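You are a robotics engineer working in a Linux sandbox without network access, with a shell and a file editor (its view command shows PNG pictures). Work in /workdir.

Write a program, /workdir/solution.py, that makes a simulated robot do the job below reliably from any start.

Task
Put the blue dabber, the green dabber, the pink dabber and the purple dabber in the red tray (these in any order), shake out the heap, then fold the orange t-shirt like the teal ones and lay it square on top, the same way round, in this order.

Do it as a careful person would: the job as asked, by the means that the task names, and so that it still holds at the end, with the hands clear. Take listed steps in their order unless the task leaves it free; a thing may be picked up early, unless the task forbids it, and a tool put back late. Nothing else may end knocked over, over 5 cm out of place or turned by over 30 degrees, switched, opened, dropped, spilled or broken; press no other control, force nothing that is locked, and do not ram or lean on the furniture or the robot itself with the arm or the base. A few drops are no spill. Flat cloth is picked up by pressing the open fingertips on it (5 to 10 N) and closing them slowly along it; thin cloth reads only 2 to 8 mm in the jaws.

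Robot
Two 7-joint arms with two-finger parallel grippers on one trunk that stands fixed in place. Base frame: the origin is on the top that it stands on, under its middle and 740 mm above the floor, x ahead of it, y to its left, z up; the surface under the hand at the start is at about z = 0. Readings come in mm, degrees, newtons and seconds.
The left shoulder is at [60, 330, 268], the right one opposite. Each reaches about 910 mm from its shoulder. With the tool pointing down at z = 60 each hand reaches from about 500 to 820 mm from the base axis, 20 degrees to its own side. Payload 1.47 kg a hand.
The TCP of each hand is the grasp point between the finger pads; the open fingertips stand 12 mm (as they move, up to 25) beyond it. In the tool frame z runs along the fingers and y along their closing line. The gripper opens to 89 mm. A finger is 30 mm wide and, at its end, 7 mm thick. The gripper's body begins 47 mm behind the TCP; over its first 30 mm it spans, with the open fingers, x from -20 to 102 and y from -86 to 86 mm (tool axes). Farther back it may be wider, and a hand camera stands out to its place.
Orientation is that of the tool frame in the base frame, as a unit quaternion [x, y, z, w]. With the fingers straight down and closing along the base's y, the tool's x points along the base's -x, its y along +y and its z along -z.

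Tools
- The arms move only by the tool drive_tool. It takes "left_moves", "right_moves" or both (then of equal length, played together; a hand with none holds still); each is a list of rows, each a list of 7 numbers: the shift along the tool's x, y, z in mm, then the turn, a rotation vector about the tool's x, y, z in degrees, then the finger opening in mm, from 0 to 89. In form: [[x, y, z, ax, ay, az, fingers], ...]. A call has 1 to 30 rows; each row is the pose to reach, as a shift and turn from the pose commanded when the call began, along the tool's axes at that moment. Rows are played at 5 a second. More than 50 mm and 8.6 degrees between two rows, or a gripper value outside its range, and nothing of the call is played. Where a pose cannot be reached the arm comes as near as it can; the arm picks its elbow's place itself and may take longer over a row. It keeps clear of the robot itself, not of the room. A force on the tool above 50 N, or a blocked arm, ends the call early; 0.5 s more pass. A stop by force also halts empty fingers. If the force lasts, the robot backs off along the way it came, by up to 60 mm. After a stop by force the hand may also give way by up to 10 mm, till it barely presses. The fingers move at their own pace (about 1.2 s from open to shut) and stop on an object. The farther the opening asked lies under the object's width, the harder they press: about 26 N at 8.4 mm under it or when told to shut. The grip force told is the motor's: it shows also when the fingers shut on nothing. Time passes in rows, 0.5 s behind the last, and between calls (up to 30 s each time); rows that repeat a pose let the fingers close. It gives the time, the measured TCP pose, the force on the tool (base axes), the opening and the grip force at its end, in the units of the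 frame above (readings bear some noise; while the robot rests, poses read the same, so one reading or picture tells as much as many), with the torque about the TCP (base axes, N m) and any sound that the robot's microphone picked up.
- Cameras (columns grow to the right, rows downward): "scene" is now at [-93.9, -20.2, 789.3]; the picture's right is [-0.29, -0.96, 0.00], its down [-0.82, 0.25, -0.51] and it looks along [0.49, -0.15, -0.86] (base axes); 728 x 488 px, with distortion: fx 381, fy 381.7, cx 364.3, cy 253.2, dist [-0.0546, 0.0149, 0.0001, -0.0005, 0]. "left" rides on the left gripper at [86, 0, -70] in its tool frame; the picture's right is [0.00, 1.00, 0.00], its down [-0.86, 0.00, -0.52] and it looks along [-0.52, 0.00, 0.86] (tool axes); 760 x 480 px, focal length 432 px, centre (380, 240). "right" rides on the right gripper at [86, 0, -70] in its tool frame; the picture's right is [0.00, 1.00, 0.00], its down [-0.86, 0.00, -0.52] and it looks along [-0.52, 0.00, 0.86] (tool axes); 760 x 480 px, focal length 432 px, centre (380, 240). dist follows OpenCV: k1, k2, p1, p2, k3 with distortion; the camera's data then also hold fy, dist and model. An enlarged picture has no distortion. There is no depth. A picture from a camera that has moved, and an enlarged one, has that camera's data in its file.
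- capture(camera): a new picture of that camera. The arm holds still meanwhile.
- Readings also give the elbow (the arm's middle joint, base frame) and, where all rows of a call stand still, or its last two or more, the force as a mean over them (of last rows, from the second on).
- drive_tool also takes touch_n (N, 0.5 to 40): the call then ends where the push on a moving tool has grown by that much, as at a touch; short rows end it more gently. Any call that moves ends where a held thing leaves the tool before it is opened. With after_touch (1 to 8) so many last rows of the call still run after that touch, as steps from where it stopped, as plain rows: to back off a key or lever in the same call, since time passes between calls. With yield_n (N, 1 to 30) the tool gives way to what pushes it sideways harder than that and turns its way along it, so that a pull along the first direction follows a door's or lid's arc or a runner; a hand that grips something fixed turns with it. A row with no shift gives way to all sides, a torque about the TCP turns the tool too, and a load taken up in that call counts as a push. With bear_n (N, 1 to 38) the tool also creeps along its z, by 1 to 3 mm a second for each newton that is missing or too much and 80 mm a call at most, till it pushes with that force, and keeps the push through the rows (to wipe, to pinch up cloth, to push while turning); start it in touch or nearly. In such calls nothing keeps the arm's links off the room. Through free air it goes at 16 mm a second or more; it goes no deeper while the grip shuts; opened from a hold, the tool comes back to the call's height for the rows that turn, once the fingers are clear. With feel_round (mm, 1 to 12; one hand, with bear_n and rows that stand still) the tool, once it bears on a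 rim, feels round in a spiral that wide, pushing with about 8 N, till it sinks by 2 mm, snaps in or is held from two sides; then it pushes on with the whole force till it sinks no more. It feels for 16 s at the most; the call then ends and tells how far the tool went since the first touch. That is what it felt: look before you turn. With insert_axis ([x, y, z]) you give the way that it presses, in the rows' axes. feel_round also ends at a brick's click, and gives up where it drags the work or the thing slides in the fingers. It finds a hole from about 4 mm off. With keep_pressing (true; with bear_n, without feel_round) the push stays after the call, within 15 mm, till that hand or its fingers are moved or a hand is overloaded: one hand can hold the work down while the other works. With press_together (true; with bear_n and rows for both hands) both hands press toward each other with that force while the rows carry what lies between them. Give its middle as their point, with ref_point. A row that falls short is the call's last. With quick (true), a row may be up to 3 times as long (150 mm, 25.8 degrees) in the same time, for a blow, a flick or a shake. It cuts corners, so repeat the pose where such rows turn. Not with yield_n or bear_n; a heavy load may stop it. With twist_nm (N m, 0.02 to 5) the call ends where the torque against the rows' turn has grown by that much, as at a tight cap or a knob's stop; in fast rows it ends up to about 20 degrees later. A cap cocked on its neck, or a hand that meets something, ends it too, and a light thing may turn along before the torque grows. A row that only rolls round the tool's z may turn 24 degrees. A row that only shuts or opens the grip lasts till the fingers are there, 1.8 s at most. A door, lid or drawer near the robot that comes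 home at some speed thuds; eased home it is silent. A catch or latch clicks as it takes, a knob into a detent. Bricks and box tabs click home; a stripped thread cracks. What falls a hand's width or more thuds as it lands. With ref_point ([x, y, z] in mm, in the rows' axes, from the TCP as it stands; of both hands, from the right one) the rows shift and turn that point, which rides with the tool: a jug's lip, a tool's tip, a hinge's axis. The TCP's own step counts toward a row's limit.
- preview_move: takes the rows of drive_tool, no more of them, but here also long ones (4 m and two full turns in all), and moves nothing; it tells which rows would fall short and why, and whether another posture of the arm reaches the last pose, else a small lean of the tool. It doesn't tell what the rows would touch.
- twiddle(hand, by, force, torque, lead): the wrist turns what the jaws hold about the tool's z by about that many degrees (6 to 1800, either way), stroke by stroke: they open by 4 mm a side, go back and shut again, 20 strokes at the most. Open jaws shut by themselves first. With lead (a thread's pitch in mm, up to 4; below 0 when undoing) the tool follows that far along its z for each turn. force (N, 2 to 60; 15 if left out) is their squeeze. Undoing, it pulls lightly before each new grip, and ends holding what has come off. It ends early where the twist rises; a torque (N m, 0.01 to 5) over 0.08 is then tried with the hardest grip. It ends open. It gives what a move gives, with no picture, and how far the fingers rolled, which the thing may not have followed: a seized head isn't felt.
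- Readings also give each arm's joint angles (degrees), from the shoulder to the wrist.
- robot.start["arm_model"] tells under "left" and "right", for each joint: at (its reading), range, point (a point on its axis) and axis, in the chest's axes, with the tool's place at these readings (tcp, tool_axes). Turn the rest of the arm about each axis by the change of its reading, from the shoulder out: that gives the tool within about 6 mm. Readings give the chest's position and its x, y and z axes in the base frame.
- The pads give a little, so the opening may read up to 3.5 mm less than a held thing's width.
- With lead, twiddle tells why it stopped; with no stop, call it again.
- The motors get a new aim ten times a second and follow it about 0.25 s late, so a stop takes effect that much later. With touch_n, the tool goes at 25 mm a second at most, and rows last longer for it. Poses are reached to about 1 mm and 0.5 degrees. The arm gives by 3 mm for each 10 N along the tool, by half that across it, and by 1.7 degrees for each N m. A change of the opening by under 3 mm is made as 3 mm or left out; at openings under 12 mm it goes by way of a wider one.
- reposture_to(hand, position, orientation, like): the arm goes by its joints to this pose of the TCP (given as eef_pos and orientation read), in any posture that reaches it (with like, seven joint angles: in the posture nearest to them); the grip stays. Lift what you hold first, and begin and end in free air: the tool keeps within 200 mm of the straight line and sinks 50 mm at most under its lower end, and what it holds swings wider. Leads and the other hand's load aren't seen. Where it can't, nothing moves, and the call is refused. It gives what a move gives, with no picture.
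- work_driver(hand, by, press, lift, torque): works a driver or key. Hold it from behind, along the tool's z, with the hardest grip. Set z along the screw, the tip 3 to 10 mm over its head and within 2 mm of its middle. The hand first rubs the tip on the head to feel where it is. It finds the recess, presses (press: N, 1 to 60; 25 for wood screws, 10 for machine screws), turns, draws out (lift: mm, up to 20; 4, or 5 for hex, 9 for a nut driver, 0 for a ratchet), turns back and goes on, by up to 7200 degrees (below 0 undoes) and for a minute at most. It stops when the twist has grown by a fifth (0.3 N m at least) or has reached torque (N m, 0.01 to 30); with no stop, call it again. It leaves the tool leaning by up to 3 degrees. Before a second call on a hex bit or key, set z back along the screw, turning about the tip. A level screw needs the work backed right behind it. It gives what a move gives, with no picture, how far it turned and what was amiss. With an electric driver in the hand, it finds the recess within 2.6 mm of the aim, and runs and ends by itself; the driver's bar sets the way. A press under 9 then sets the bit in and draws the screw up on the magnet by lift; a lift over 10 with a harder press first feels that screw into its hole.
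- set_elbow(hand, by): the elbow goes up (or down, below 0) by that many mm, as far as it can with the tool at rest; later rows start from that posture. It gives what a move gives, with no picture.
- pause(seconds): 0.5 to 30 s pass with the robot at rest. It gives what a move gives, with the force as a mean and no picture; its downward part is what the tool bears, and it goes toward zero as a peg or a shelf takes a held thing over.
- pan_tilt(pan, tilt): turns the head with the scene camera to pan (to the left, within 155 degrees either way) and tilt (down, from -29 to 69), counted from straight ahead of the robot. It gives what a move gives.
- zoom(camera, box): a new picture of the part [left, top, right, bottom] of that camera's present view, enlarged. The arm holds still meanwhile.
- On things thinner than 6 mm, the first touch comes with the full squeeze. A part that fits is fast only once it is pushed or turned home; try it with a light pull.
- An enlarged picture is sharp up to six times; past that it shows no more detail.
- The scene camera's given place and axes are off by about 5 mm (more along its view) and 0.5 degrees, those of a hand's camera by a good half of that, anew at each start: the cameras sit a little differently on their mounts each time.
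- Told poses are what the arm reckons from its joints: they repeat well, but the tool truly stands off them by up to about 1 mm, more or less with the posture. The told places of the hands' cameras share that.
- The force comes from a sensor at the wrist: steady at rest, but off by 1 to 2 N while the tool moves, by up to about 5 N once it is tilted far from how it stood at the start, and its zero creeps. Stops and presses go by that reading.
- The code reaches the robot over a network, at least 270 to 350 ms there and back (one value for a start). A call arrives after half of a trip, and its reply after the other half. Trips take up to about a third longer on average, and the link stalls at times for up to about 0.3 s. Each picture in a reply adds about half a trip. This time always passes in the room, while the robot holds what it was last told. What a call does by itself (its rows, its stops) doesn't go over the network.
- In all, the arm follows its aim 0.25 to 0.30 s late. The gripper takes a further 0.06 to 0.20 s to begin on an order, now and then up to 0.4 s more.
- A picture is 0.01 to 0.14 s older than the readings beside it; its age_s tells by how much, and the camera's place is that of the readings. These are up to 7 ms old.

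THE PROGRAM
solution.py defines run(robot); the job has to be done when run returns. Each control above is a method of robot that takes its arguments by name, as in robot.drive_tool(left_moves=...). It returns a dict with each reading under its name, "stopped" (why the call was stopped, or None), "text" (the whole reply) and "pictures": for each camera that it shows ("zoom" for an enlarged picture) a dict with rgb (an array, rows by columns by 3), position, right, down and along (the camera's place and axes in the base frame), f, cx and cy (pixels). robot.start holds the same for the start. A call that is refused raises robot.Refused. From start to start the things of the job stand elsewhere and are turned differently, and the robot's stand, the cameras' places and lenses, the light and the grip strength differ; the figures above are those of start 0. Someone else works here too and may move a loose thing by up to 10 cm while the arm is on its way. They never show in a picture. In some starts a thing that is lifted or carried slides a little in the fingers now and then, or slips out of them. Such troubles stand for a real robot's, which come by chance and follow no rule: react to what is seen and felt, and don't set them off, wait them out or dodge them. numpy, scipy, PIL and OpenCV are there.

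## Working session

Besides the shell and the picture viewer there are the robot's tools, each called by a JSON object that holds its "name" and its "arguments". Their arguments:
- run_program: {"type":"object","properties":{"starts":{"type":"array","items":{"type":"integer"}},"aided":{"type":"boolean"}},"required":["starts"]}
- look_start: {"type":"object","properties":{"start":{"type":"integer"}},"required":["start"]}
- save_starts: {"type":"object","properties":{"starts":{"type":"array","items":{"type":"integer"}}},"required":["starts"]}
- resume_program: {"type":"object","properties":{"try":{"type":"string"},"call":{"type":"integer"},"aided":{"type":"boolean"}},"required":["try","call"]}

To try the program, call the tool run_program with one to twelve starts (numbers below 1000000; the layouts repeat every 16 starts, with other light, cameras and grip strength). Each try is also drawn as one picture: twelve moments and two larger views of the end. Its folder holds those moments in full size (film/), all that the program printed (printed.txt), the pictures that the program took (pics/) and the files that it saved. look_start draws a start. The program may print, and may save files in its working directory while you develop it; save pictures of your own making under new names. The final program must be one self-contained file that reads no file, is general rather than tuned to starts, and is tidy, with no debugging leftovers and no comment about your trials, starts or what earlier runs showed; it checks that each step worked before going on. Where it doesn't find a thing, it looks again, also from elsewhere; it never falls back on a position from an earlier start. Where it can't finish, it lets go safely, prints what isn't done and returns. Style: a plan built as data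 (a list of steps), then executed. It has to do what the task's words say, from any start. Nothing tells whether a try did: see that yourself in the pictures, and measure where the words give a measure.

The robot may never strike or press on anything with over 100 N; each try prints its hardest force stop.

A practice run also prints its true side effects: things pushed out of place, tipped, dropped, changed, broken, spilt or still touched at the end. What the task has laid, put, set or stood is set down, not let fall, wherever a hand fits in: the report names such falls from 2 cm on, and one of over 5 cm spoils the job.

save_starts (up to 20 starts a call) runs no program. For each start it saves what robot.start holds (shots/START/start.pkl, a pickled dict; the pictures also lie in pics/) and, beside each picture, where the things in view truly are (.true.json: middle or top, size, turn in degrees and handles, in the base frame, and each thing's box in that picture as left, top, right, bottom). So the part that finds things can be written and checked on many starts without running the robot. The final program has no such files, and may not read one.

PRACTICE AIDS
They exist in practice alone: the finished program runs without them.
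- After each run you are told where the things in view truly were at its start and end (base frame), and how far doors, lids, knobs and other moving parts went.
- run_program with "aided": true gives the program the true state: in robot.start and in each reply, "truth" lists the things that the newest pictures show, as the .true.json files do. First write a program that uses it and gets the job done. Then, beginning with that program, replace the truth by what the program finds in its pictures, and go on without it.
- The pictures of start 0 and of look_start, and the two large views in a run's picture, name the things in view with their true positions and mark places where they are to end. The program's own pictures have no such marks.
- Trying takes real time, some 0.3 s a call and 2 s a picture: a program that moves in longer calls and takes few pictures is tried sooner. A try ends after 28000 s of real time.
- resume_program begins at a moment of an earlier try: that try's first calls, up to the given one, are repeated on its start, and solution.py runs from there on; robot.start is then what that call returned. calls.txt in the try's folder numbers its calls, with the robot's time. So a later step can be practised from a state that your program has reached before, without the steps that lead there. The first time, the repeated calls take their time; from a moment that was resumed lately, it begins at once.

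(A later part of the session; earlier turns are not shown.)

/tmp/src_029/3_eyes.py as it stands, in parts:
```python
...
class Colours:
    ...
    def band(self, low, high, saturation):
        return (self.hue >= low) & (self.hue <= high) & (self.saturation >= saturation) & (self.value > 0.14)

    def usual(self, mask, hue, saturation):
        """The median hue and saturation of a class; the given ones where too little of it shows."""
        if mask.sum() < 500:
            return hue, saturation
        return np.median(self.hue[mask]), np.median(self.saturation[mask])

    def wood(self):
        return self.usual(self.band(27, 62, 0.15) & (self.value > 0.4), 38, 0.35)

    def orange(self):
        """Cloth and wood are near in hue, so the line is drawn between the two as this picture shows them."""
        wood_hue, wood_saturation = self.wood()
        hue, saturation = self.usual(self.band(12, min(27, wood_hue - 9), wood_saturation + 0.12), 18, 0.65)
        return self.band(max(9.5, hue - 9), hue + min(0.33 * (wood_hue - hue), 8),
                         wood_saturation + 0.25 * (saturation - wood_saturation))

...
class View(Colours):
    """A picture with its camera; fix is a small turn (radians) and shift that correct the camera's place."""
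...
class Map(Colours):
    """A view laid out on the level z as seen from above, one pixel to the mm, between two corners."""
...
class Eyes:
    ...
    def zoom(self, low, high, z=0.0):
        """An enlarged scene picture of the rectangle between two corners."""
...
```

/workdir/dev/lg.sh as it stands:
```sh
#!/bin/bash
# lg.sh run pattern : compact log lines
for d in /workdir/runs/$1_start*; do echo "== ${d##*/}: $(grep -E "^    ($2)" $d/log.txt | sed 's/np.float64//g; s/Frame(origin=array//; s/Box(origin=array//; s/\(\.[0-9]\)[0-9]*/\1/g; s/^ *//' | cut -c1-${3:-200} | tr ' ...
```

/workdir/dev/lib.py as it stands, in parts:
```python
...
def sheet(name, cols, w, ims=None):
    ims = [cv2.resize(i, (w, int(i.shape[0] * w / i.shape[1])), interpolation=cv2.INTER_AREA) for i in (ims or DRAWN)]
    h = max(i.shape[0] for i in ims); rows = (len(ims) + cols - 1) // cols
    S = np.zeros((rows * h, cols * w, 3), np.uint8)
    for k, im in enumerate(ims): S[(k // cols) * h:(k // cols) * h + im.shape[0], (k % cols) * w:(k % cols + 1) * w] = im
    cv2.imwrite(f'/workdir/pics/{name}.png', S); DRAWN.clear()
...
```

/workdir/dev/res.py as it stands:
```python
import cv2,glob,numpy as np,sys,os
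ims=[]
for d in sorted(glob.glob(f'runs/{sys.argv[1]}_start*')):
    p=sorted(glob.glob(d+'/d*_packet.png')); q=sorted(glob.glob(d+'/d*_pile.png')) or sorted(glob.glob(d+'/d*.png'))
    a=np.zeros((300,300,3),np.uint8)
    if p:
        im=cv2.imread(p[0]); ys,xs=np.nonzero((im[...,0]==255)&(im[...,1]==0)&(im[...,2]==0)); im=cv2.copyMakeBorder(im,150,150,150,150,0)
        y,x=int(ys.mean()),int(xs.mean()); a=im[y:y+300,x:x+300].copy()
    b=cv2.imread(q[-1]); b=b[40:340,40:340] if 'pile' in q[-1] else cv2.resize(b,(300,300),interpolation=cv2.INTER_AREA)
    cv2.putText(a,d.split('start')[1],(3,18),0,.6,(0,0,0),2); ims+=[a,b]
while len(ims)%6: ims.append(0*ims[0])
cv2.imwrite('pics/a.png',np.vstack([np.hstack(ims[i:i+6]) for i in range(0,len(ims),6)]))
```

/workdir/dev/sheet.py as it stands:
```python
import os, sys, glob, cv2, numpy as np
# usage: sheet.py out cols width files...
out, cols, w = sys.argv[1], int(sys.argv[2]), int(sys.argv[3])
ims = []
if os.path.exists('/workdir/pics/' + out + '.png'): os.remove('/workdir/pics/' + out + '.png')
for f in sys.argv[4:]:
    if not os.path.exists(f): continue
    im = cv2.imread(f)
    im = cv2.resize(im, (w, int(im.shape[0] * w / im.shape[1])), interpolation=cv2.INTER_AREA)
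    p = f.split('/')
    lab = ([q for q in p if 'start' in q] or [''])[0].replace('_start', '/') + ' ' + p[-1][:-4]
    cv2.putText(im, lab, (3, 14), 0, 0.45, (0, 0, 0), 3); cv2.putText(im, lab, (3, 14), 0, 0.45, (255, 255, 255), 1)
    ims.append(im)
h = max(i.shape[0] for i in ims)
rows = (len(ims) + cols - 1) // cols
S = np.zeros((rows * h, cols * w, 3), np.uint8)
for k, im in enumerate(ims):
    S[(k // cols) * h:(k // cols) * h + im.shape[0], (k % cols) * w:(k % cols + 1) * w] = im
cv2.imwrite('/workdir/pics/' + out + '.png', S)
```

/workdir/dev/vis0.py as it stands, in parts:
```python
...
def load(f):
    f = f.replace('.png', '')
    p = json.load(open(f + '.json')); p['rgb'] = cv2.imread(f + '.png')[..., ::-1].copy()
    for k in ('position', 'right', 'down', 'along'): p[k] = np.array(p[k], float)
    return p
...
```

```bash
cd /workdir && dev/lg.sh 033 "packet|SETB|final" 130; python3 dev/res.py 033
```

```text
== 033_start160000: packet [422. -39.2] -4.5 [224.2 184.9] filled 94;packet [358.8 323. ] 30.0 [227.5 195.1] filled 95;final [[-6.3 17.1] [-4.7 10.2] [ 1.3 4.2] [-0.3 11.1]] water [71.2 16. ];
== 033_start271841: SETBACK the shirt does not lie straight and flat;
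== 033_start314162: packet [428.2 -46. ] -11.1 [224. 187.4] filled 94;packet [382.7 366.6] -28.4 [224.7 189.9] filled 95;final [[-5.7 -0.8] [-1.4 0.2] [-2.2 -0.7] [-6.5 -1.7]] water [ 62.3 -10.2];
== 033_start400003: packet [471.5 -27.7] -3.8 [222.8 187.9] filled 93;packet [476.6 353.1] -16.2 [222.2 197.4] filled 92;final [[-12.2 14.9] [ -4.6 -3.5] [ 11.8 -11.2] [ 4.2 7.2]] water [64.5 -5.5];
== 033_start45610: packet [467.4 -10.9] -0.9 [217.7 176.8] filled 94;packet [411.7 332.7] 11.0 [219.2 186.2] filled 94;final [[-3.2 4.9] [ 7.1 -8.5] [18.4 -5.4] [ 8.2 8. ]] water [77.3 -3.2];
== 033_start512004: packet [467.2 -1.5] -4.6 [228.7 198.2] filled 95;packet [365.6 356.3] -25.9 [220. 201.6] filled 94;final [[-15.9 7. ] [ -6.5 -5.5] [ 4.9 -17.7] [ -4.4 -5.2]] water [ 64.7 -11.2];
== 033_start600005: packet [411.2 -55.8] -11.4 [219.3 191.3] filled 93;packet [356.2 262.5] 9.8 [221. 195.4] filled 96;final [[ 7.3 2.2] [15.5 10.8] [ 7.9 4.6] [-0.3 -4.1]] water [77. -1.8];
== 033_start712006: packet [468.7 -9.3] -2.8 [226.5 184.7] filled 96;packet [441.4 342. ] 28.1 [226.6 219.4] filled 89;SETBACK the shirt is not folded neatly;
== 033_start7885: packet [425.6 -48.4] -11.8 [225.5 181.2] filled 94;packet [465.9 314.5] 0.5 [228.8 198.1] filled 92;final [[ 3.4 3.9] [ 3.7 7.9] [ 0.2 -1.1] [-0. -5.1]] water [72.2 0.4];
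== 033_start800007: SETBACK there is no room for the fingers;SETBACK there is no room for the fingers;
== 033_start900008: SETBACK the shirt does not come to lie flat;SETBACK the shirt does not come to lie flat;
== 033_start990009: packet [473.3 -37.8] -6.5 [218.4 184.2] filled 96;packet [402.2 298.9] -19.0 [224.2 199.3] filled 92;final [[ -5.3 2.8] [ -0.3 -6. ] [ 7.6 -16.1] [ 2.6 -7.3]] water [71.3 -5.2];
```

View /workdir/pics/a.png

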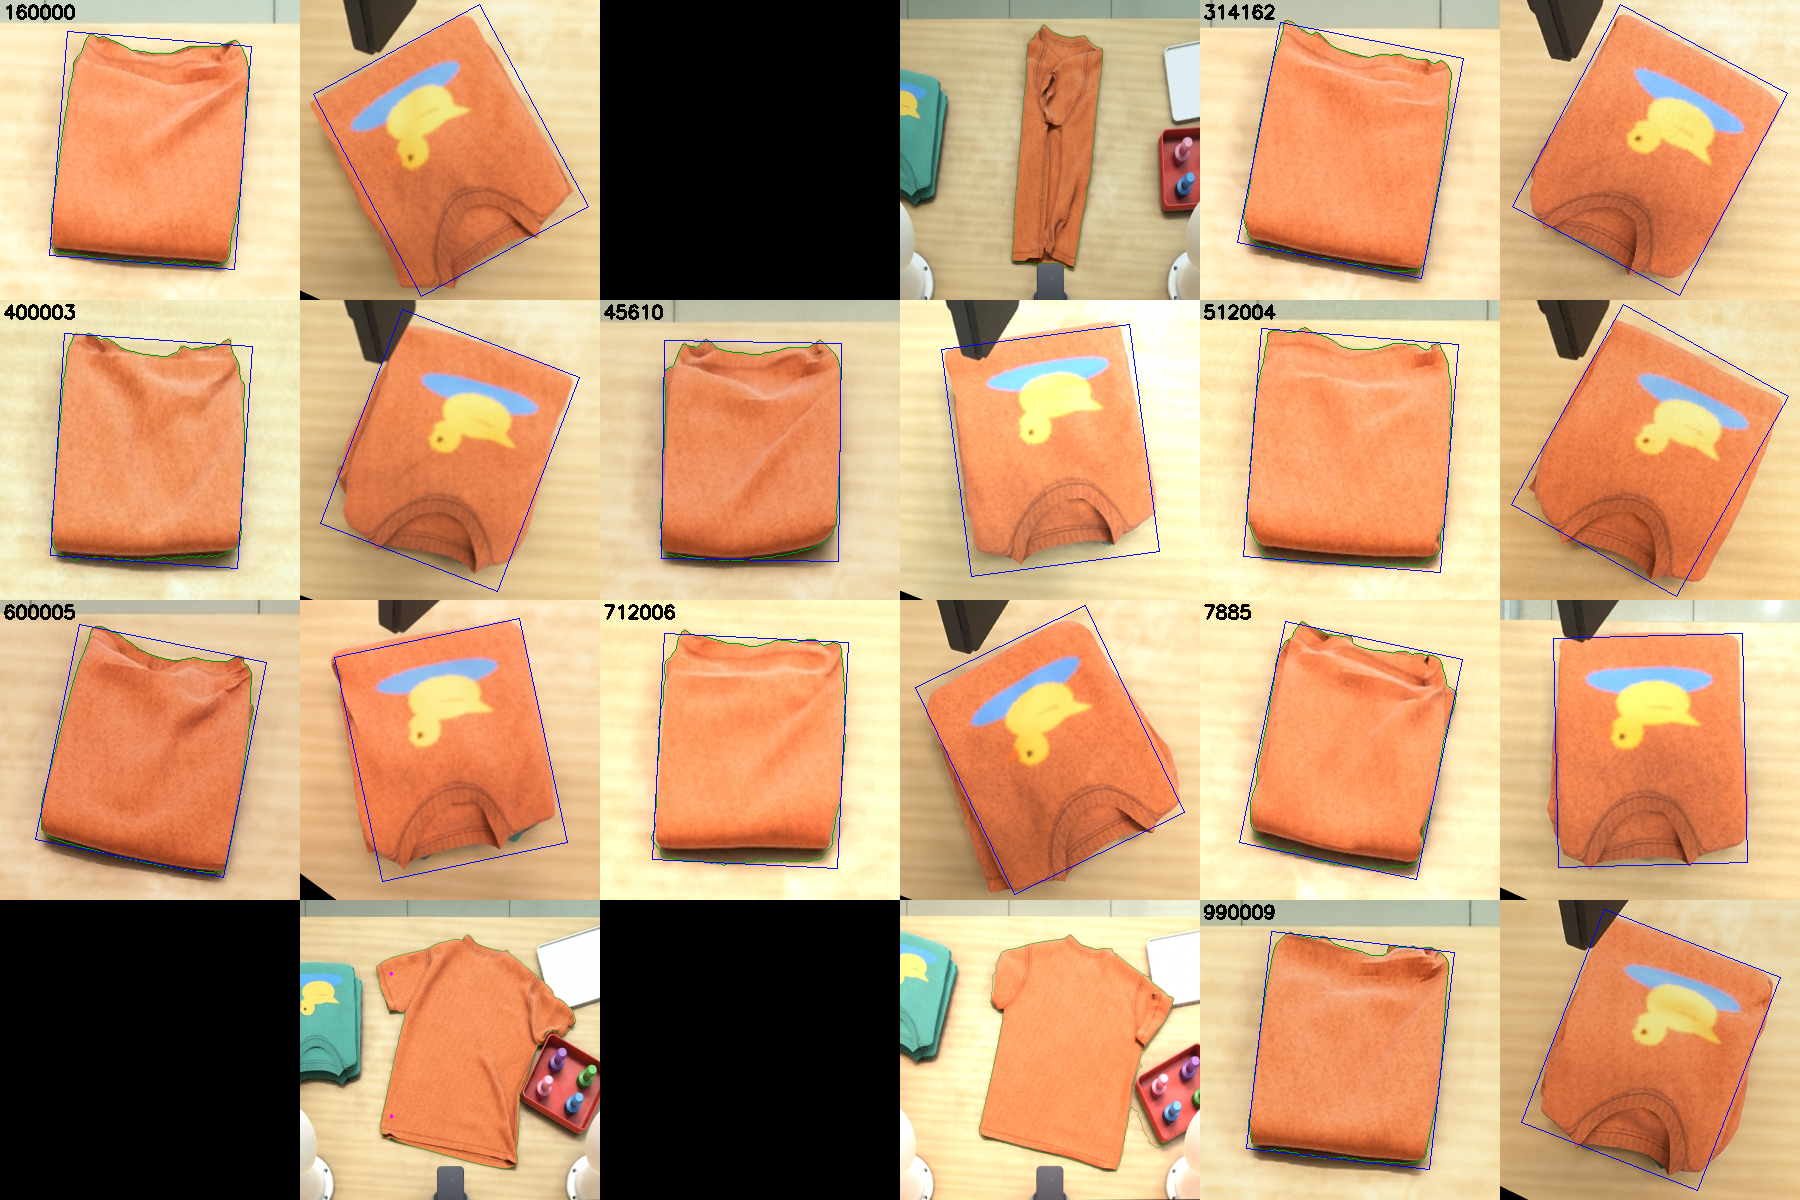

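```bash
cd /workdir && for s in 271841 800007 900008 712006; do echo == $s; grep -E "^    (flat\?|creases|place|span|heading)" runs/033_start$s/log.txt | tail -8 | sed 's/np.float64//g; s/\(\.[0-9]\)[0-9]*/\1/g' | cut -c1-150; done; sed -n '/fold in the right/,/in half/p' runs/033_start271841/log.txt | grep "^#" | cut -c1-150; python3 dev/sheet.py b 4 470 runs/033_start271841/d0[4-6]* $(ls runs/033_start900008/d*_last.png | head -1) runs/033_start800007/d0[34]* runs/033_start712006/d0[56]*
```

```text
== 271841
    heading 8.9 269.3
    span 296.8
    flat? [96.2 3.9] -6.3 hem -2 widths [314.6 314.2 314.4 313.3] top [-1.1 -9.5 4. 9.1 9.8] beyond []
    flat? [96.2 3.7] -6.3 hem -2 widths [314.7 314.7 314.4 313.3] top [-1.2 -8.7 4. 9.1 9.9] beyond []
    creases {'left': (79.2), 'right': (89.4)}
    flat? [94.5 5.1] -6.4 hem 2 widths [244.6 244.1 243.7 242.9] top [ 1.7 -7.6 5.2 8.5] beyond [0.2]
    creases {'left': (84.9), 'right': (85.5)}
    flat? [95.4 14.5] -7.2 hem 4 widths [151.6 156.5 163.2 166.6 167.2 169.2] top [-10.2 2. 6.9] beyond [ 0.2 -1.6]
== 800007
    place ((4122.4), Frame(origin=array([130., 5.]), heading=-15))
    heading -93.1 274.2
    span 295.4
    flat? [122.8 13.9] -12.2 hem -4 widths [309.9 302.6 298.5 304.8] top [ 1.6 -2. 5.1 -0.5 7.6] beyond []
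    flat? [122.8 13.9] -12.2 hem -4 widths [309.9 302.6 298.5 304.2] top [ 1.7 -2. 5.1 -0.5 6.5] beyond []
    creases {'left': (78.1), 'right': (81.8)}
    flat? [121.3 16. ] -11.8 hem -2 widths [241.4 235.4 231.9 237.9] top [ 4.1 -0.6 6.9 -0.5] beyond [-3.3]
    flat? [121.4 16.1] -11.9 hem -2 widths [241.4 235.3 231.8 237.9] top [ 4.9 -0.7 6.8 -0.5] beyond [-3.4]
== 900008
    place ((982.1), Frame(origin=array([120., 5.]), heading=-12))
    heading -11.9 280.3
    span 300.0
    flat? [115.5 -30.9] 1.6 hem -43 widths [381.1 353.1 329.5 325.1] top [11.7 -4.9 25.6 4.2 20.6] beyond []
    place ((1003.1), Frame(origin=array([120., 5.]), heading=-12))
    heading -9.9 279.8
    span 300.0
    flat? [113.4 -31.7] -1.6 hem -41 widths [387.4 356.4 331.5 326.4] top [ 9.7 -7.6 23.9 4.2 18.8] beyond []
== 712006
    heading 9.4 276.3
    span 300.0
    flat? [143.9 5. ] -2.8 hem 6 widths [316.6 318.4 317.5 317.5] top [ 3.8 -3.7 4.6 8.1 8.5] beyond []
    flat? [144. 5.3] -2.9 hem 6 widths [317.3 318.4 317.5 317.5] top [ 4.9 -3.7 4.6 8. 8.2] beyond []
    creases {'left': (78.2), 'right': (82.7)}
    flat? [143.2 6.3] -2.9 hem 8 widths [247.3 248.4 248.4 247.4] top [ 4.6 -1.9 5.4 5.9] beyond [1.9]
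    creases {'left': (84.3), 'right': (88.9)}
    flat? [142.1 7.4] -2.8 hem 5 widths [176.3 177.4 177.3 175.3 172.4 173.2] top [-0.9 5.3 7. ] beyond [3. 3.4]
#141 drive park t=244/855 |l [144,-12,143] w19.5 F[1,1,0] e[33,352] j15,66 |r [418,-86,140] w20.0 F[0,0,0] e[104,-300] j-3,41 
#142 repos park t=246/858 |r [430,-380,295] w20.0 F[0,0,0] e[7,-324] j-0,-8 
#143 repos park t=250/863 |l [430,379,294] w19.5 F[0,0,0] e[8,324] j-0,-8 
#145 repos pinch t=254/870 |l [127,-154,145] w19.5 F[0,0,0] e[76,232] j3,76 
#146 repos pinch t=256/872 |r [401,-237,144] w20.0 F[0,0,0] e[34,-336] j1,22 
#148 drive pinch t=260/877 |l [127,-154,85] w35.5 F[1,1,0] e[82,204] j4,77 |r [401,-237,85] w36.0 F[0,0,0] e[75,-325] j1,22 
#149 drive pinch t=263/889 |l [127,-154,30] w35.5 F[0,0,0] e[88,173] j4,78 |r [401,-236,30] w36.0 F[0,0,0] e[125,-312] j1,22 
#150 drive pinch t=265/911 |l [128,-141,27] w2.0 F[0,-2,4] e[88,180] j3,78 |r [405,-222,27] w3.5 F[0,-2,6] e[132,-308] j2,25 
#151 drive pinch t=267/925 |l [127,-151,51] w36.0 F[1,0,0] e[87,187] j4,77 
#152 drive pinch t=268/933 |l [128,-144,52] w36.0 F[1,0,0] e[87,192] j4,76 
#153 drive pinch t=270/950 |l [128,-144,27] w36.0 F[0,0,1] e[90,178] j4,77 
#154 drive pinch t=273/971 |l [130,-131,27] w3.2 F[0,-1,6] e[89,187] j4,76 
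#155 drive fold_side t=275/991 |l [138,-48,35] w3.2 F[1,0,2] e[80,245] j4,73 |r [424,-20,37] w3.5 F[0,0,3] e[186,-249] j12,51 
#156 drive fold_side t=277/1005 |l [139,-41,35] w20.5 F[1,0,0] e[79,250] j4,72 |r [424,-16,37] w19.5 F[0,0,1] e[187,-248] j12,52 
#157 drive fold_side t=279/1029 |l [143,-6,92] w20.5 F[0,1,-1] e[57,326] j4,69 |r [428,20,93] w19.5 F[0,0,0] e[172,-249] j13,53 
```

View /workdir/pics/b.png

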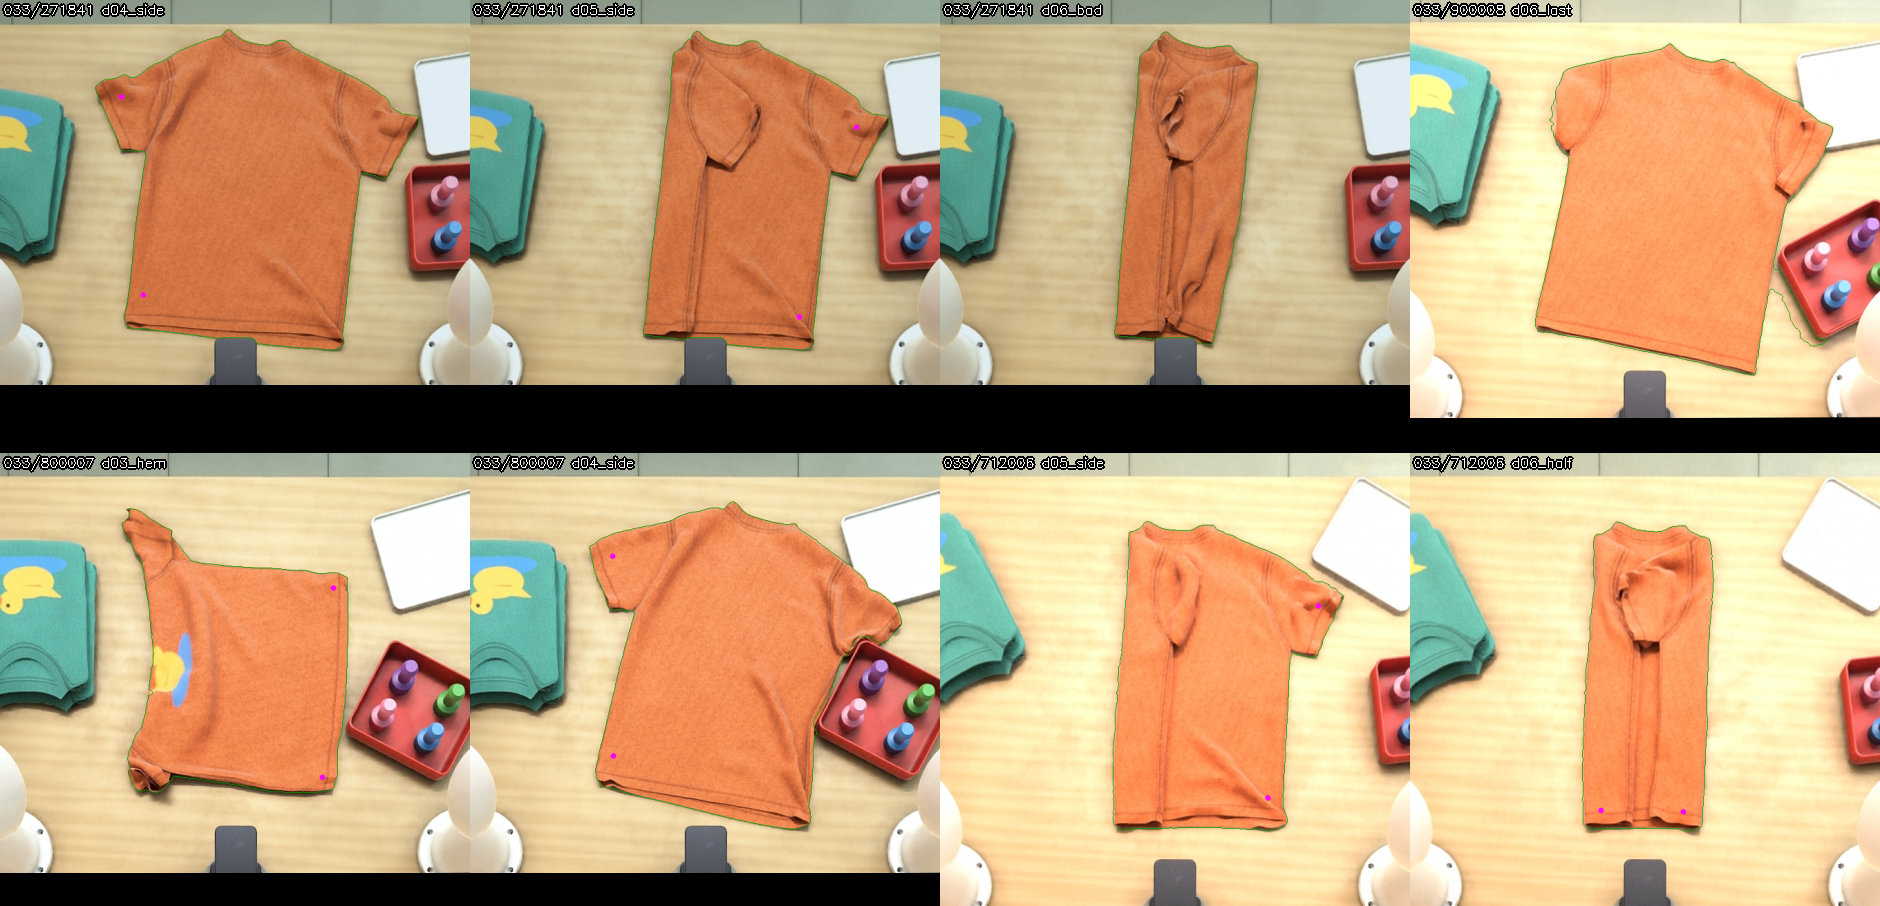

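```bash
cd /workdir && cat > dev/q3.py <<'EOF'
exec(open('/workdir/dev/lib.py').read())
fs=sorted(glob.glob('/workdir/runs/033_start900008/pics/*zoom.png'))
fix,fe=pickle.load(open('/workdir/runs/033_start900008/k01_fix.pkl','rb'))
v=View(load(fs[-2]),fix); m=Map(v,4,np.array((30,-340)),np.array((fe+30,340)))
wh,ws=m.wood(); print(fs[-2],wh,ws,m.usual(m.band(12,min(27,wh-9),ws+.12),18,.65))
def im(a,lo,hi): return cv2.applyColorMap(np.clip((a-lo)/(hi-lo)*255,0,255).astype(np.uint8),cv2.COLORMAP_JET)
r=cv2.GaussianBlur(m.rgb.astype(np.float32),(0,0),1)+2
sheet('b',4,470,[m.rgb[...,::-1].copy(),im(m.hue,10,45),im(m.saturation,.2,.8),cv2.cvtColor(m.orange().astype(np.uint8)*255,cv2.COLOR_GRAY2BGR)])
for p in [(300,300),(440,560),(420,550),(470,580),(160,205),(520,500)]: print(p,m.rgb[p],m.hue[p].round(1),m.saturation[p].round(2))
EOF
python3 dev/q3.py
```

```text
/workdir/runs/033_start900008/pics/332_zoom.png 47.899353 0.27644736 (np.float32(23.42035), np.float32(0.60413253))
(300, 300) [254 166 106] 24.4 0.58
(440, 560) [113  80  56] 24.6 0.51
(420, 550) [107  76  55] 24.0 0.49
(470, 580) [161  70  50] 11.2 0.69
(160, 205) [254 213 161] 34.1 0.36
(520, 500) [253 212 162] 28.6 0.42
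```

View /workdir/pics/b.png

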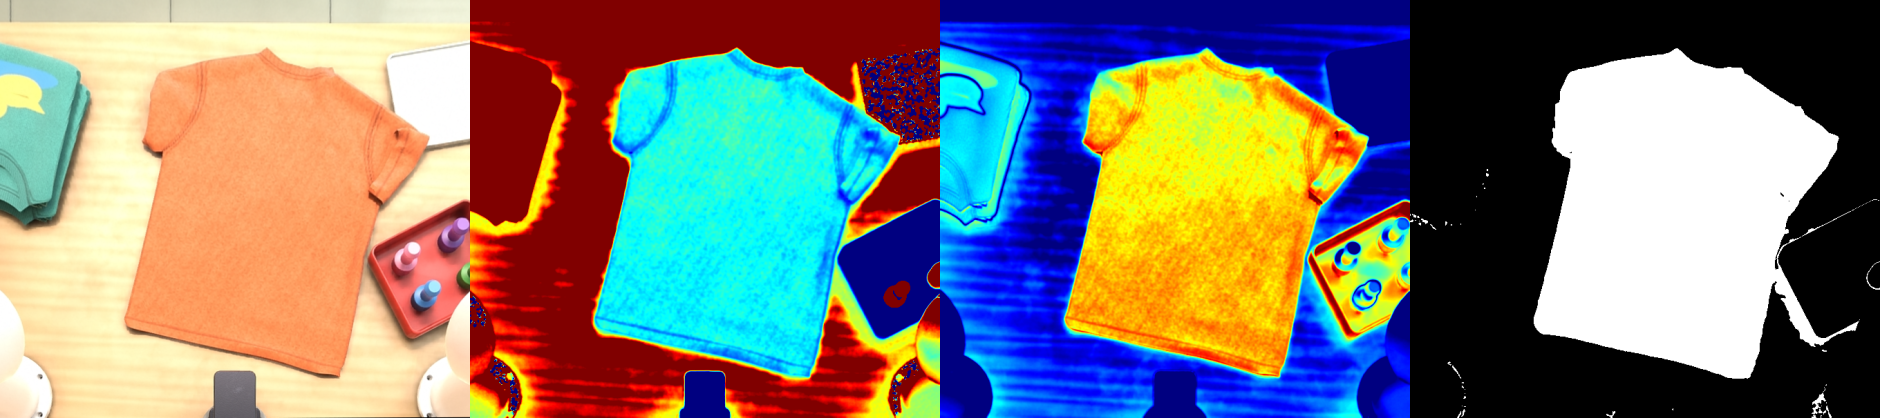

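```bash
cd /workdir && wc -l src/*.py && cat src/1_base.py src/2_arms.py src/3_eyes.py
```

```text
   78 src/1_base.py
  209 src/2_arms.py
  202 src/3_eyes.py
  148 src/4_survey.py
  184 src/5_dabbers.py
  131 src/6_cloth.py
  289 src/7_shake.py
  181 src/8_fold.py
  100 src/9_plan.py
 1522 total
"""Put four dabbers in the red tray, shake out the orange t-shirt, fold it and lay it on the teal pile.

Lengths are in mm, angles in degrees, places in the base frame. A heading is an angle about the vertical,
counted from straight ahead. The job is the list PLAN at the end of the file; run() works through it.
"""
from contextlib import suppress
from dataclasses import dataclass, replace
from itertools import combinations, product
from typing import Callable

import cv2
import numpy as np
from scipy import ndimage
from scipy.optimize import least_squares
from scipy.spatial.transform import Rotation

HANDS = ("left", "right")
SIDE = {"left": 1, "right": -1}


class Setback(Exception):
    """Something did not work; the step may be tried again."""


class Disorder(Setback):
    """The shirt does not lie as a step needs it, so the work has to be taken up again further back."""


def unit(heading):
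    return np.array([np.cos(np.radians(heading)), np.sin(np.radians(heading))])


def heading_of(vector):
    return float(np.degrees(np.arctan2(vector[1], vector[0])))


def wrap(angle):
    return (angle + 180.0) % 360.0 - 180.0


def norm(vector):
    return float(np.linalg.norm(vector))


def at_height(points, z):
    points = np.asarray(points, float)
    return np.concatenate([points, np.full(points.shape[:-1] + (1,), float(z))], -1)


@dataclass
class Frame:
    """A place on the table with its own axes: along its heading, and across to the left."""
    origin: np.ndarray
    heading: float

    def axes(self):
        return np.array([unit(self.heading), unit(self.heading + 90)])

    def world(self, local):
        return self.origin + np.asarray(local, float) @ self.axes()

    def local(self, world):
        return (np.asarray(world, float) - self.origin) @ self.axes().T


@dataclass
class Box(Frame):
    """A rectangle round its origin; size is its length along the heading and its width."""
    size: np.ndarray
    height: float = 0.0

    def corners(self, margin=0.0):
        return self.world(np.array([[1, 1], [-1, 1], [-1, -1], [1, -1]]) * (self.size / 2 + margin))

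    def distance(self, points):
        """How far points lie outside it; below 0 inside."""
        over = np.abs(self.local(points)) - self.size / 2
        return np.linalg.norm(np.maximum(over, 0), axis=-1) + np.minimum(over.max(-1), 0)


# ---------------------------------------------------------------------------------------------- arms

SHOULDER = {hand: np.array([60.0, 330.0 * side]) for hand, side in SIDE.items()}
SHOULDER_Z = 268.0
UPPER_ARM, FOREARM = 297.7, 351.2
WRIST_OFFSET, WRIST_TO_TIP = 76.0, 272.0
TIP = 25.0              # the nearly shut fingertips stand this far beyond the TCP
FINGER_WIDTH, FINGER_THICKNESS = 30.0, 7.0
ELBOW_ROOM = 130.0      # kept between an elbow joint and a wall
HOVER = 120.0           # fingertips at this height clear all that stands on the table
FINGERS_DOWN = Rotation.from_quat([0, 1, 0, 0])


@dataclass
class Pose:
    """A hand, told by its fingertips. With yaw 180 the fingers close along y and the camera is on the far side.

    lean tips the fingers away from the shoulder; left out, it is the least that the arm needs there.
    tilt tips them further, by so many degrees toward x and y.
    """
    xy: np.ndarray
    z: float
    yaw: float
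    opening: float = 0.0
    lean: float = None
    tilt: tuple = (0.0, 0.0)


def bearing(hand, xy):
    return heading_of(np.asarray(xy[:2]) - SHOULDER[hand])


def roll(hand, xy, yaw):
    """How far the wrist is rolled from the middle of its range."""
    return yaw - 180.0 - bearing(hand, xy)


def easiest_half_turns(hand, stations):
    """The half turns to add to the yaws of these (xy, yaw) so that the wrist rolls least."""
    return min((-360, -180, 0, 180, 360), key=lambda add: max(abs(roll(hand, xy, yaw + add)) for xy, yaw in stations))


def arm_triangle(hand, tip, lean):
    """For an arm in its upright plane: the wrist's reach and distance, and the upper arm's elevation (radians)."""
    lean = np.radians(lean)
    reach = norm(tip[:2] - SHOULDER[hand]) - WRIST_TO_TIP * np.sin(lean) - WRIST_OFFSET * np.cos(lean)
    rise = tip[2] - SHOULDER_Z + WRIST_TO_TIP * np.cos(lean) - WRIST_OFFSET * np.sin(lean)
    distance = np.hypot(reach, rise)
    cosine = (UPPER_ARM ** 2 + distance ** 2 - FOREARM ** 2) / (2 * UPPER_ARM * distance)
    return reach, distance, np.arctan2(rise, reach) + np.arccos(np.clip(cosine, -1, 1))


def tool_pose(state):
    """The TCP and its rotation for a state [tip x, y, z, yaw, lean toward x, lean toward y, opening]."""
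    turn = (Rotation.from_rotvec([state[5], -state[4], 0], degrees=True)
            * Rotation.from_euler("z", state[3], degrees=True) * FINGERS_DOWN)
    return state[:3] - turn.apply([0, 0, TIP]), turn


class Arms:
    """Moves the hands through poses, leaning them so that the arms reach and the elbows stay off the walls."""

    def __init__(self, robot):
        self.robot = robot
        self.reading = robot.start
        self.back_wall = min(self.reading[hand + "_elbow"][0] for hand in HANDS) - ELBOW_ROOM
        self.side_wall = SHOULDER["left"][1] + 2 * ELBOW_ROOM
        self.aim = {hand: self.measured(hand, self.width(hand)) for hand in HANDS}

    def width(self, hand):
        return self.reading[hand + "_gripper_width"]

    def tip(self, hand):
        return self.aim[hand][:3].copy()

    def pose(self, hand, **changes):
        state = self.aim[hand]
        return Pose(**{"xy": state[:2].copy(), "z": state[2], "yaw": state[3], "opening": state[6], **changes})

    def measured(self, hand, opening):
        turn = Rotation.from_quat(self.reading[hand + "_orientation"])
        fingers = turn.apply([0, 0, 1])
        tip = np.array(self.reading[hand + "_eef_pos"]) + TIP * fingers
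        lean = unit(heading_of(fingers)) * np.degrees(np.arctan2(norm(fingers[:2]), -fingers[2]))
        upright = Rotation.from_rotvec([-lean[1], lean[0], 0], degrees=True) * turn
        rolled = wrap(roll(hand, tip, heading_of(upright.apply([0, 1, 0])) - 90))
        return np.array([*tip, rolled + 180 + bearing(hand, tip), *lean, opening])

    def least_lean(self, hand, tip):
        leans = np.arange(-45, 65, 0.25)
        reach, distance, elevation = arm_triangle(hand, tip, leans)
        behind = -1.1 * UPPER_ARM * np.cos(elevation)       # in any direction, for the arm swings its elbow freely
        room = min(SHOULDER[hand][0] - self.back_wall, self.side_wall - SHOULDER[hand][1]) - ELBOW_ROOM
        excess = [distance - 622, 146 - distance, 120 - reach, behind - room]
        crowded = max(290 - norm(tip[:2] - SHOULDER[hand] * [1, -1]), 0) * np.clip((tip[2] - 130) / 130, 0, 1)
        wished = min(0.3 * crowded, 30)                     # keeps the wrist off the other upper arm
        return leans[np.argmin(10 * np.maximum(excess, 0).sum(0) + np.abs(leans - wished))]

    def lean_vector(self, hand, tip, lean=None):
        return unit(bearing(hand, tip)) * (self.least_lean(hand, tip) if lean is None else lean)

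    def state(self, hand, pose):
        """The state for a pose, raised if a corner of the leaning fingers would touch the table."""
        tip = at_height(pose.xy, pose.z)
        state = np.array([*tip, pose.yaw, *self.lean_vector(hand, tip, pose.lean) + pose.tilt, pose.opening])
        droop = np.abs(tool_pose(state)[1].as_matrix()[2, :2]) @ [FINGER_WIDTH / 2, pose.opening / 2 + FINGER_THICKNESS]
        state[2] = max(pose.z, droop + 2)
        return state

    def between(self, hand, first, last, count):
        """count states from first to last; on the way the lean follows what the arm needs."""
        states = np.linspace(first, last, count + 1)
        needed = np.array([self.lean_vector(hand, state[:3]) for state in states])
        states[:, 4:6] += needed - np.linspace(needed[0], needed[-1], count + 1)
        return states

    def leg(self, start, goal, shift, turn):
        """Rows for all hands from one waypoint to the next, none longer than shift and turn."""
        count = 1
        while True:
            states = {hand: self.between(hand, start[hand], goal[hand], count) for hand in goal}
            longest = 0.0
            for rows in states.values():
                tools = [tool_pose(state) for state in rows]
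                for (p, r), (q, s) in zip(tools, tools[1:]):
                    longest = max(longest, norm(q - p) / shift, np.degrees((r.inv() * s).magnitude()) / turn)
            if longest <= 1.001 or count >= 60:
                return {hand: list(rows[1:]) for hand, rows in states.items()}
            count = max(count + 1, int(count * longest))

    def move(self, *waypoints, shift=45.0, within=12.0, **options):
        """Drives through waypoints ({hand: Pose}) in rows of at most shift, and has to end within that of the last.

        Tells whether a touch ended it.
        """
        quick = shift > 50
        now = {hand: self.aim[hand] for hand in HANDS if any(hand in way for way in waypoints)}
        rows = {hand: [] for hand in now}
        for way in waypoints:
            goal = {hand: self.state(hand, way[hand]) if hand in way else now[hand] for hand in now}
            for hand, states in self.leg(now, goal, shift, 20.0 if quick else 8.0).items():
                rows[hand] += states
            now = goal
        if quick:
            options["quick"] = True
        count = len(next(iter(rows.values())))
        return any(self.play({hand: states[i:i + 30] for hand, states in rows.items()}, within, options)
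                   for i in range(0, count, 30))

    def play(self, rows, within, options):
        moves = {}
        for hand, states in rows.items():
            origin, turn = tool_pose(self.aim[hand])
            moves[hand + "_moves"] = [
                np.r_[turn.inv().apply(p - origin), (turn.inv() * r).as_rotvec(degrees=True), state[6]].tolist()
                for state, (p, r) in zip(states, map(tool_pose, states))]
        self.reading = self.robot.drive_tool(**moves, **options)
        stopped = self.reading["stopped"]
        off = 0.0
        for hand, states in rows.items():
            measured = self.measured(hand, states[-1][6])
            miss = norm(measured[:3] - states[-1][:3])
            cut_short = stopped or (miss > 7 and norm(self.reading[hand + "_contact_force"]) < 8)
            self.aim[hand] = measured if cut_short or "bear_n" in options else states[-1]
            off = max(off, miss)
        touched = bool(stopped) and "touch_n" in options and "as much as was asked" in stopped
        if not touched and (stopped or (off > within and "bear_n" not in options)):
            raise Setback(stopped or "a hand fell short of its pose")
        return touched

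    def raise_elbows(self):
        """An elbow that has drifted aside in a swing would drift on toward the walls."""
        for hand in HANDS:
            if abs(self.reading[hand + "_joint angles"][2]) > 18:
                self.reading = self.robot.set_elbow(hand=hand, by=200)

    def travel(self, hand, pose):
        """Goes through free air by the joints and arrives with the elbow upright."""
        state = self.state(hand, pose)
        lean = state[4:6] @ unit(bearing(hand, state))
        _, distance, elevation = arm_triangle(hand, state[:3], lean)
        cosine = (UPPER_ARM ** 2 + FOREARM ** 2 - distance ** 2) / (2 * UPPER_ARM * FOREARM)
        shoulder = 79.8 - np.degrees(elevation)
        elbow = 202.9 - np.degrees(np.arccos(np.clip(cosine, -1, 1)))
        like = [-SIDE[hand] * bearing(hand, state), shoulder, 0, elbow, 0, 180 - shoulder - elbow - lean,
                SIDE[hand] * roll(hand, state, pose.yaw)]
        position, turn = tool_pose(state)
        try:
            self.reading = self.robot.reposture_to(hand=hand, position=position.tolist(),
                                                   orientation=turn.as_quat().tolist(), like=[float(q) for q in like])
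        except self.robot.Refused:
            self.move({hand: replace(pose, opening=self.aim[hand][6])})
            return
        state[6] = self.aim[hand][6]
        self.aim[hand] = self.measured(hand, state[6]) if self.reading["stopped"] else state
        if self.reading["stopped"]:
            raise Setback(self.reading["stopped"])

    def park(self, hands=HANDS):
        """Lifts the hands clear and takes them out of the scene camera's view."""
        low = {hand: self.pose(hand, z=HOVER) for hand in hands if self.tip(hand)[2] < HOVER - 10}
        if low:
            self.move(low)
        for hand in sorted(hands, key=lambda hand: -self.tip(hand)[0]):
            rest = Pose(SHOULDER[hand] + [370, 50 * SIDE[hand]], 270, 180)
            if norm(self.tip(hand) - at_height(rest.xy, rest.z)) > 5:
                self.travel(hand, rest)


# ------------------------------------------------------------------------------------------- cameras

HEAD_TILT = 62.0
HUES = {"red": (-6, 11, 0.42), "green": (82, 140, 0.28), "teal": (143, 191, 0.27), "blue": (192, 228, 0.30),
        "purple": (-115, -42, 0.22), "pink": (-41, -3, 0.20)}      # lowest hue, highest hue, least saturation


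def disc(radius):
    return cv2.getStructuringElement(cv2.MORPH_ELLIPSE, (2 * radius + 1, 2 * radius + 1))


def morph(mask, operation, radius):
    return cv2.morphologyEx(mask.astype(np.uint8), operation, disc(radius)) > 0


def blobs(mask, least=1):
    """The connected parts of a mask with at least that many pixels, the largest first."""
    labels, _ = ndimage.label(mask)
    areas = np.bincount(labels.ravel())[1:]
    return [labels == i + 1 for i in np.argsort(-areas)[:12] if areas[i] >= least]


class Colours:
    """Colour classes of an image."""

    def __init__(self, rgb):
        self.rgb = rgb
        hsv = cv2.cvtColor(cv2.GaussianBlur(rgb.astype(np.float32) / 255, (0, 0), 0.8), cv2.COLOR_RGB2HSV)
        self.hue, self.saturation, self.value = (hsv[..., 0] + 120) % 360 - 120, hsv[..., 1], hsv[..., 2]

    def band(self, low, high, saturation):
        return (self.hue >= low) & (self.hue <= high) & (self.saturation >= saturation) & (self.value > 0.14)

    def usual(self, mask, hue, saturation):
        """The median hue and saturation of a class; the given ones where too little of it shows."""
        if mask.sum() < 500:
            return hue, saturation
        return np.median(self.hue[mask]), np.median(self.saturation[mask])

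    def wood(self):
        return self.usual(self.band(27, 62, 0.15) & (self.value > 0.4), 38, 0.35)

    def orange(self):
        """Cloth and wood are near in hue, so the line is drawn between the two as this picture shows them."""
        wood_hue, wood_saturation = self.wood()
        hue, saturation = self.usual(self.band(12, min(27, wood_hue - 9), wood_saturation + 0.12), 18, 0.65)
        return self.band(max(9.5, hue - 9), hue + min(0.33 * (wood_hue - hue), 8),
                         wood_saturation + 0.25 * (saturation - wood_saturation))

    def named(self, colour):
        low, high, saturation = HUES[colour]
        if colour in ("red", "pink"):
            border = self.usual(self.band(-6, 11, 0.55), 3, 0)[0] - 7
            low, high = (border, high) if colour == "red" else (low, border)
        return morph(self.band(low, high, saturation), cv2.MORPH_OPEN, 1)

    def print_yellow(self):
        return self.band(31, 62, 0.55)

    def print_blue(self):
        """In the shade the blue of the shirts' print is nearly grey."""
        return (self.rgb[..., 2] > 0.95 * self.rgb[..., :2].max(-1)) & (self.value > 0.2)

    def black(self):
        return (self.value < 0.42 * np.percentile(self.value, 75)) & ~self.band(*HUES["teal"])


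class View(Colours):
    """A picture with its camera; fix is a small turn (radians) and shift that correct the camera's place."""

    def __init__(self, picture, fix=(0.0,) * 6):
        super().__init__(picture["rgb"])
        self.picture = picture
        self.focal = np.array([picture["f"], picture.get("fy", picture["f"])])
        self.centre = np.array([picture["cx"], picture["cy"]]) - 0.5
        self.radial = np.asarray(picture.get("dist", (0, 0)))[:2]
        self.correct(fix)

    def correct(self, fix):
        self.position = np.asarray(self.picture["position"]) + fix[3:]
        self.axes = Rotation.from_rotvec(fix[:3]).apply([self.picture[key] for key in ("right", "down", "along")])

    def stretch(self, flat):
        square = np.minimum((flat ** 2).sum(-1, keepdims=True), 4)
        return 1 + self.radial[0] * square + self.radial[1] * square ** 2

    def pixels(self, points):
        seen = (np.asarray(points, float) - self.position) @ self.axes.T
        flat = seen[..., :2] / np.maximum(seen[..., 2:], 10)
        return self.centre + self.focal * flat * self.stretch(flat)

    def on_plane(self, pixels, z):
        """Where the rays of pixels meet the level z."""
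        flat = bent = (np.asarray(pixels, float) - self.centre) / self.focal
        for _ in range(4):
            flat = bent / self.stretch(flat)
        rays = at_height(flat, 1) @ self.axes
        return (self.position + rays * (z - self.position[2]) / np.minimum(rays[..., 2:], -1e-3))[..., :2]

    def middle(self, mask, z):
        return self.on_plane(np.argwhere(mask).mean(0)[::-1], z)

    def silhouette(self, parts):
        """The pixels covered by a body made of convex parts."""
        image = np.zeros(self.hue.shape, np.uint8)
        for points in parts:
            hull = cv2.convexHull(np.round(self.pixels(points) * 8).astype(np.int32))
            cv2.fillConvexPoly(image, hull, 1, shift=3)
        return image > 0


class Map(Colours):
    """A view laid out on the level z as seen from above, one pixel to the mm, between two corners."""

    def __init__(self, view, z, low, high):
        self.low, self.high, self.z, self.eye = low, np.round(high), z, view.position
        rows, columns = np.round(self.high - low).astype(int)
        grid = self.places(np.stack(np.mgrid[:rows, :columns], -1))
        source = view.pixels(at_height(grid, z)).astype(np.float32)
        super().__init__(cv2.remap(view.rgb, source[..., 0], source[..., 1], cv2.INTER_LINEAR))

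    def places(self, cells):
        return self.high - cells

    def points(self, mask):
        return self.places(np.argwhere(mask))

    def raised(self, points, z):
        """Where things that show at these points stand if they are on the level z instead."""
        return self.eye[:2] + (points - self.eye[:2]) * (self.eye[2] - z) / (self.eye[2] - self.z)

    def sample(self, image, points):
        cells = np.moveaxis(self.high - np.asarray(points, float), -1, 0)
        return ndimage.map_coordinates(image.astype(np.float32, copy=False), cells, order=1)

    def outline(self, mask):
        contours, _ = cv2.findContours(mask.astype(np.uint8), cv2.RETR_EXTERNAL, cv2.CHAIN_APPROX_NONE)
        return self.places(max(contours, key=len)[:, 0, ::-1])


class Eyes:
    def __init__(self, robot):
        self.robot = robot
        self.fix = np.zeros(6)
        self.pan = self.whole = None

    def hand(self, hand):
        return View(self.robot.capture(camera=hand)["pictures"][hand])

    def scene(self):
        self.whole = View(self.robot.capture(camera="scene")["pictures"]["scene"], self.fix)
        return self.whole

    def face(self, pan):
        if pan != self.pan:
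            self.robot.pan_tilt(pan=pan, tilt=HEAD_TILT)
            self.pan = pan
            self.scene()

    def zoom(self, low, high, z=0.0):
        """An enlarged scene picture of the rectangle between two corners."""
        corners = self.whole.pixels(at_height(list(product(*zip(low, high))), z))
        size = np.array(self.whole.hue.shape[::-1])
        half = size * min((np.ptp(corners, axis=0) / size).max(), 1) / 2
        middle = np.clip((corners.min(0) + corners.max(0)) / 2, half, size - half)
        box = [int(round(v)) for v in (*(middle - half), *(middle + half))]
        return View(self.robot.zoom(camera="scene", box=box)["pictures"]["zoom"], self.fix)

    def map(self, low, high, z):
        return Map(self.zoom(low, high, z), z, low, high)


def climb(score, start, steps, halvings=4):
    """A pattern search for the highest score near start; gives the values and their score."""
    values, steps = np.array(start, float), np.array(steps, float)
    best = score(values)
    for _ in range(halvings):
        for _ in range(40):
            before = best
            for step in (*np.diag(steps), *np.diag(-steps)):
                value = score(values + step)
                if value > best:
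                    values, best = values + step, value
            if best == before:
                break
        steps /= 2
    return values, best


def bounding_box(points, heading, trim=0.5, height=0.0):
    """The tightest box round points that is turned by at most 45 degrees from heading."""
    points = points[::max(1, len(points) // 6000)]

    def limits(angle):
        return np.percentile(Frame(np.zeros(2), angle).local(points), [trim, 100 - trim], axis=0)

    for spread, step in ((45, 3), (3, 0.25)):
        heading = min(heading + np.arange(-spread, spread, step), key=lambda a: np.ptp(limits(a), axis=0).prod())
    span = limits(heading)
    return Box(Frame(np.zeros(2), heading).world(span.mean(0)), heading, np.ptp(span, axis=0), height)
```

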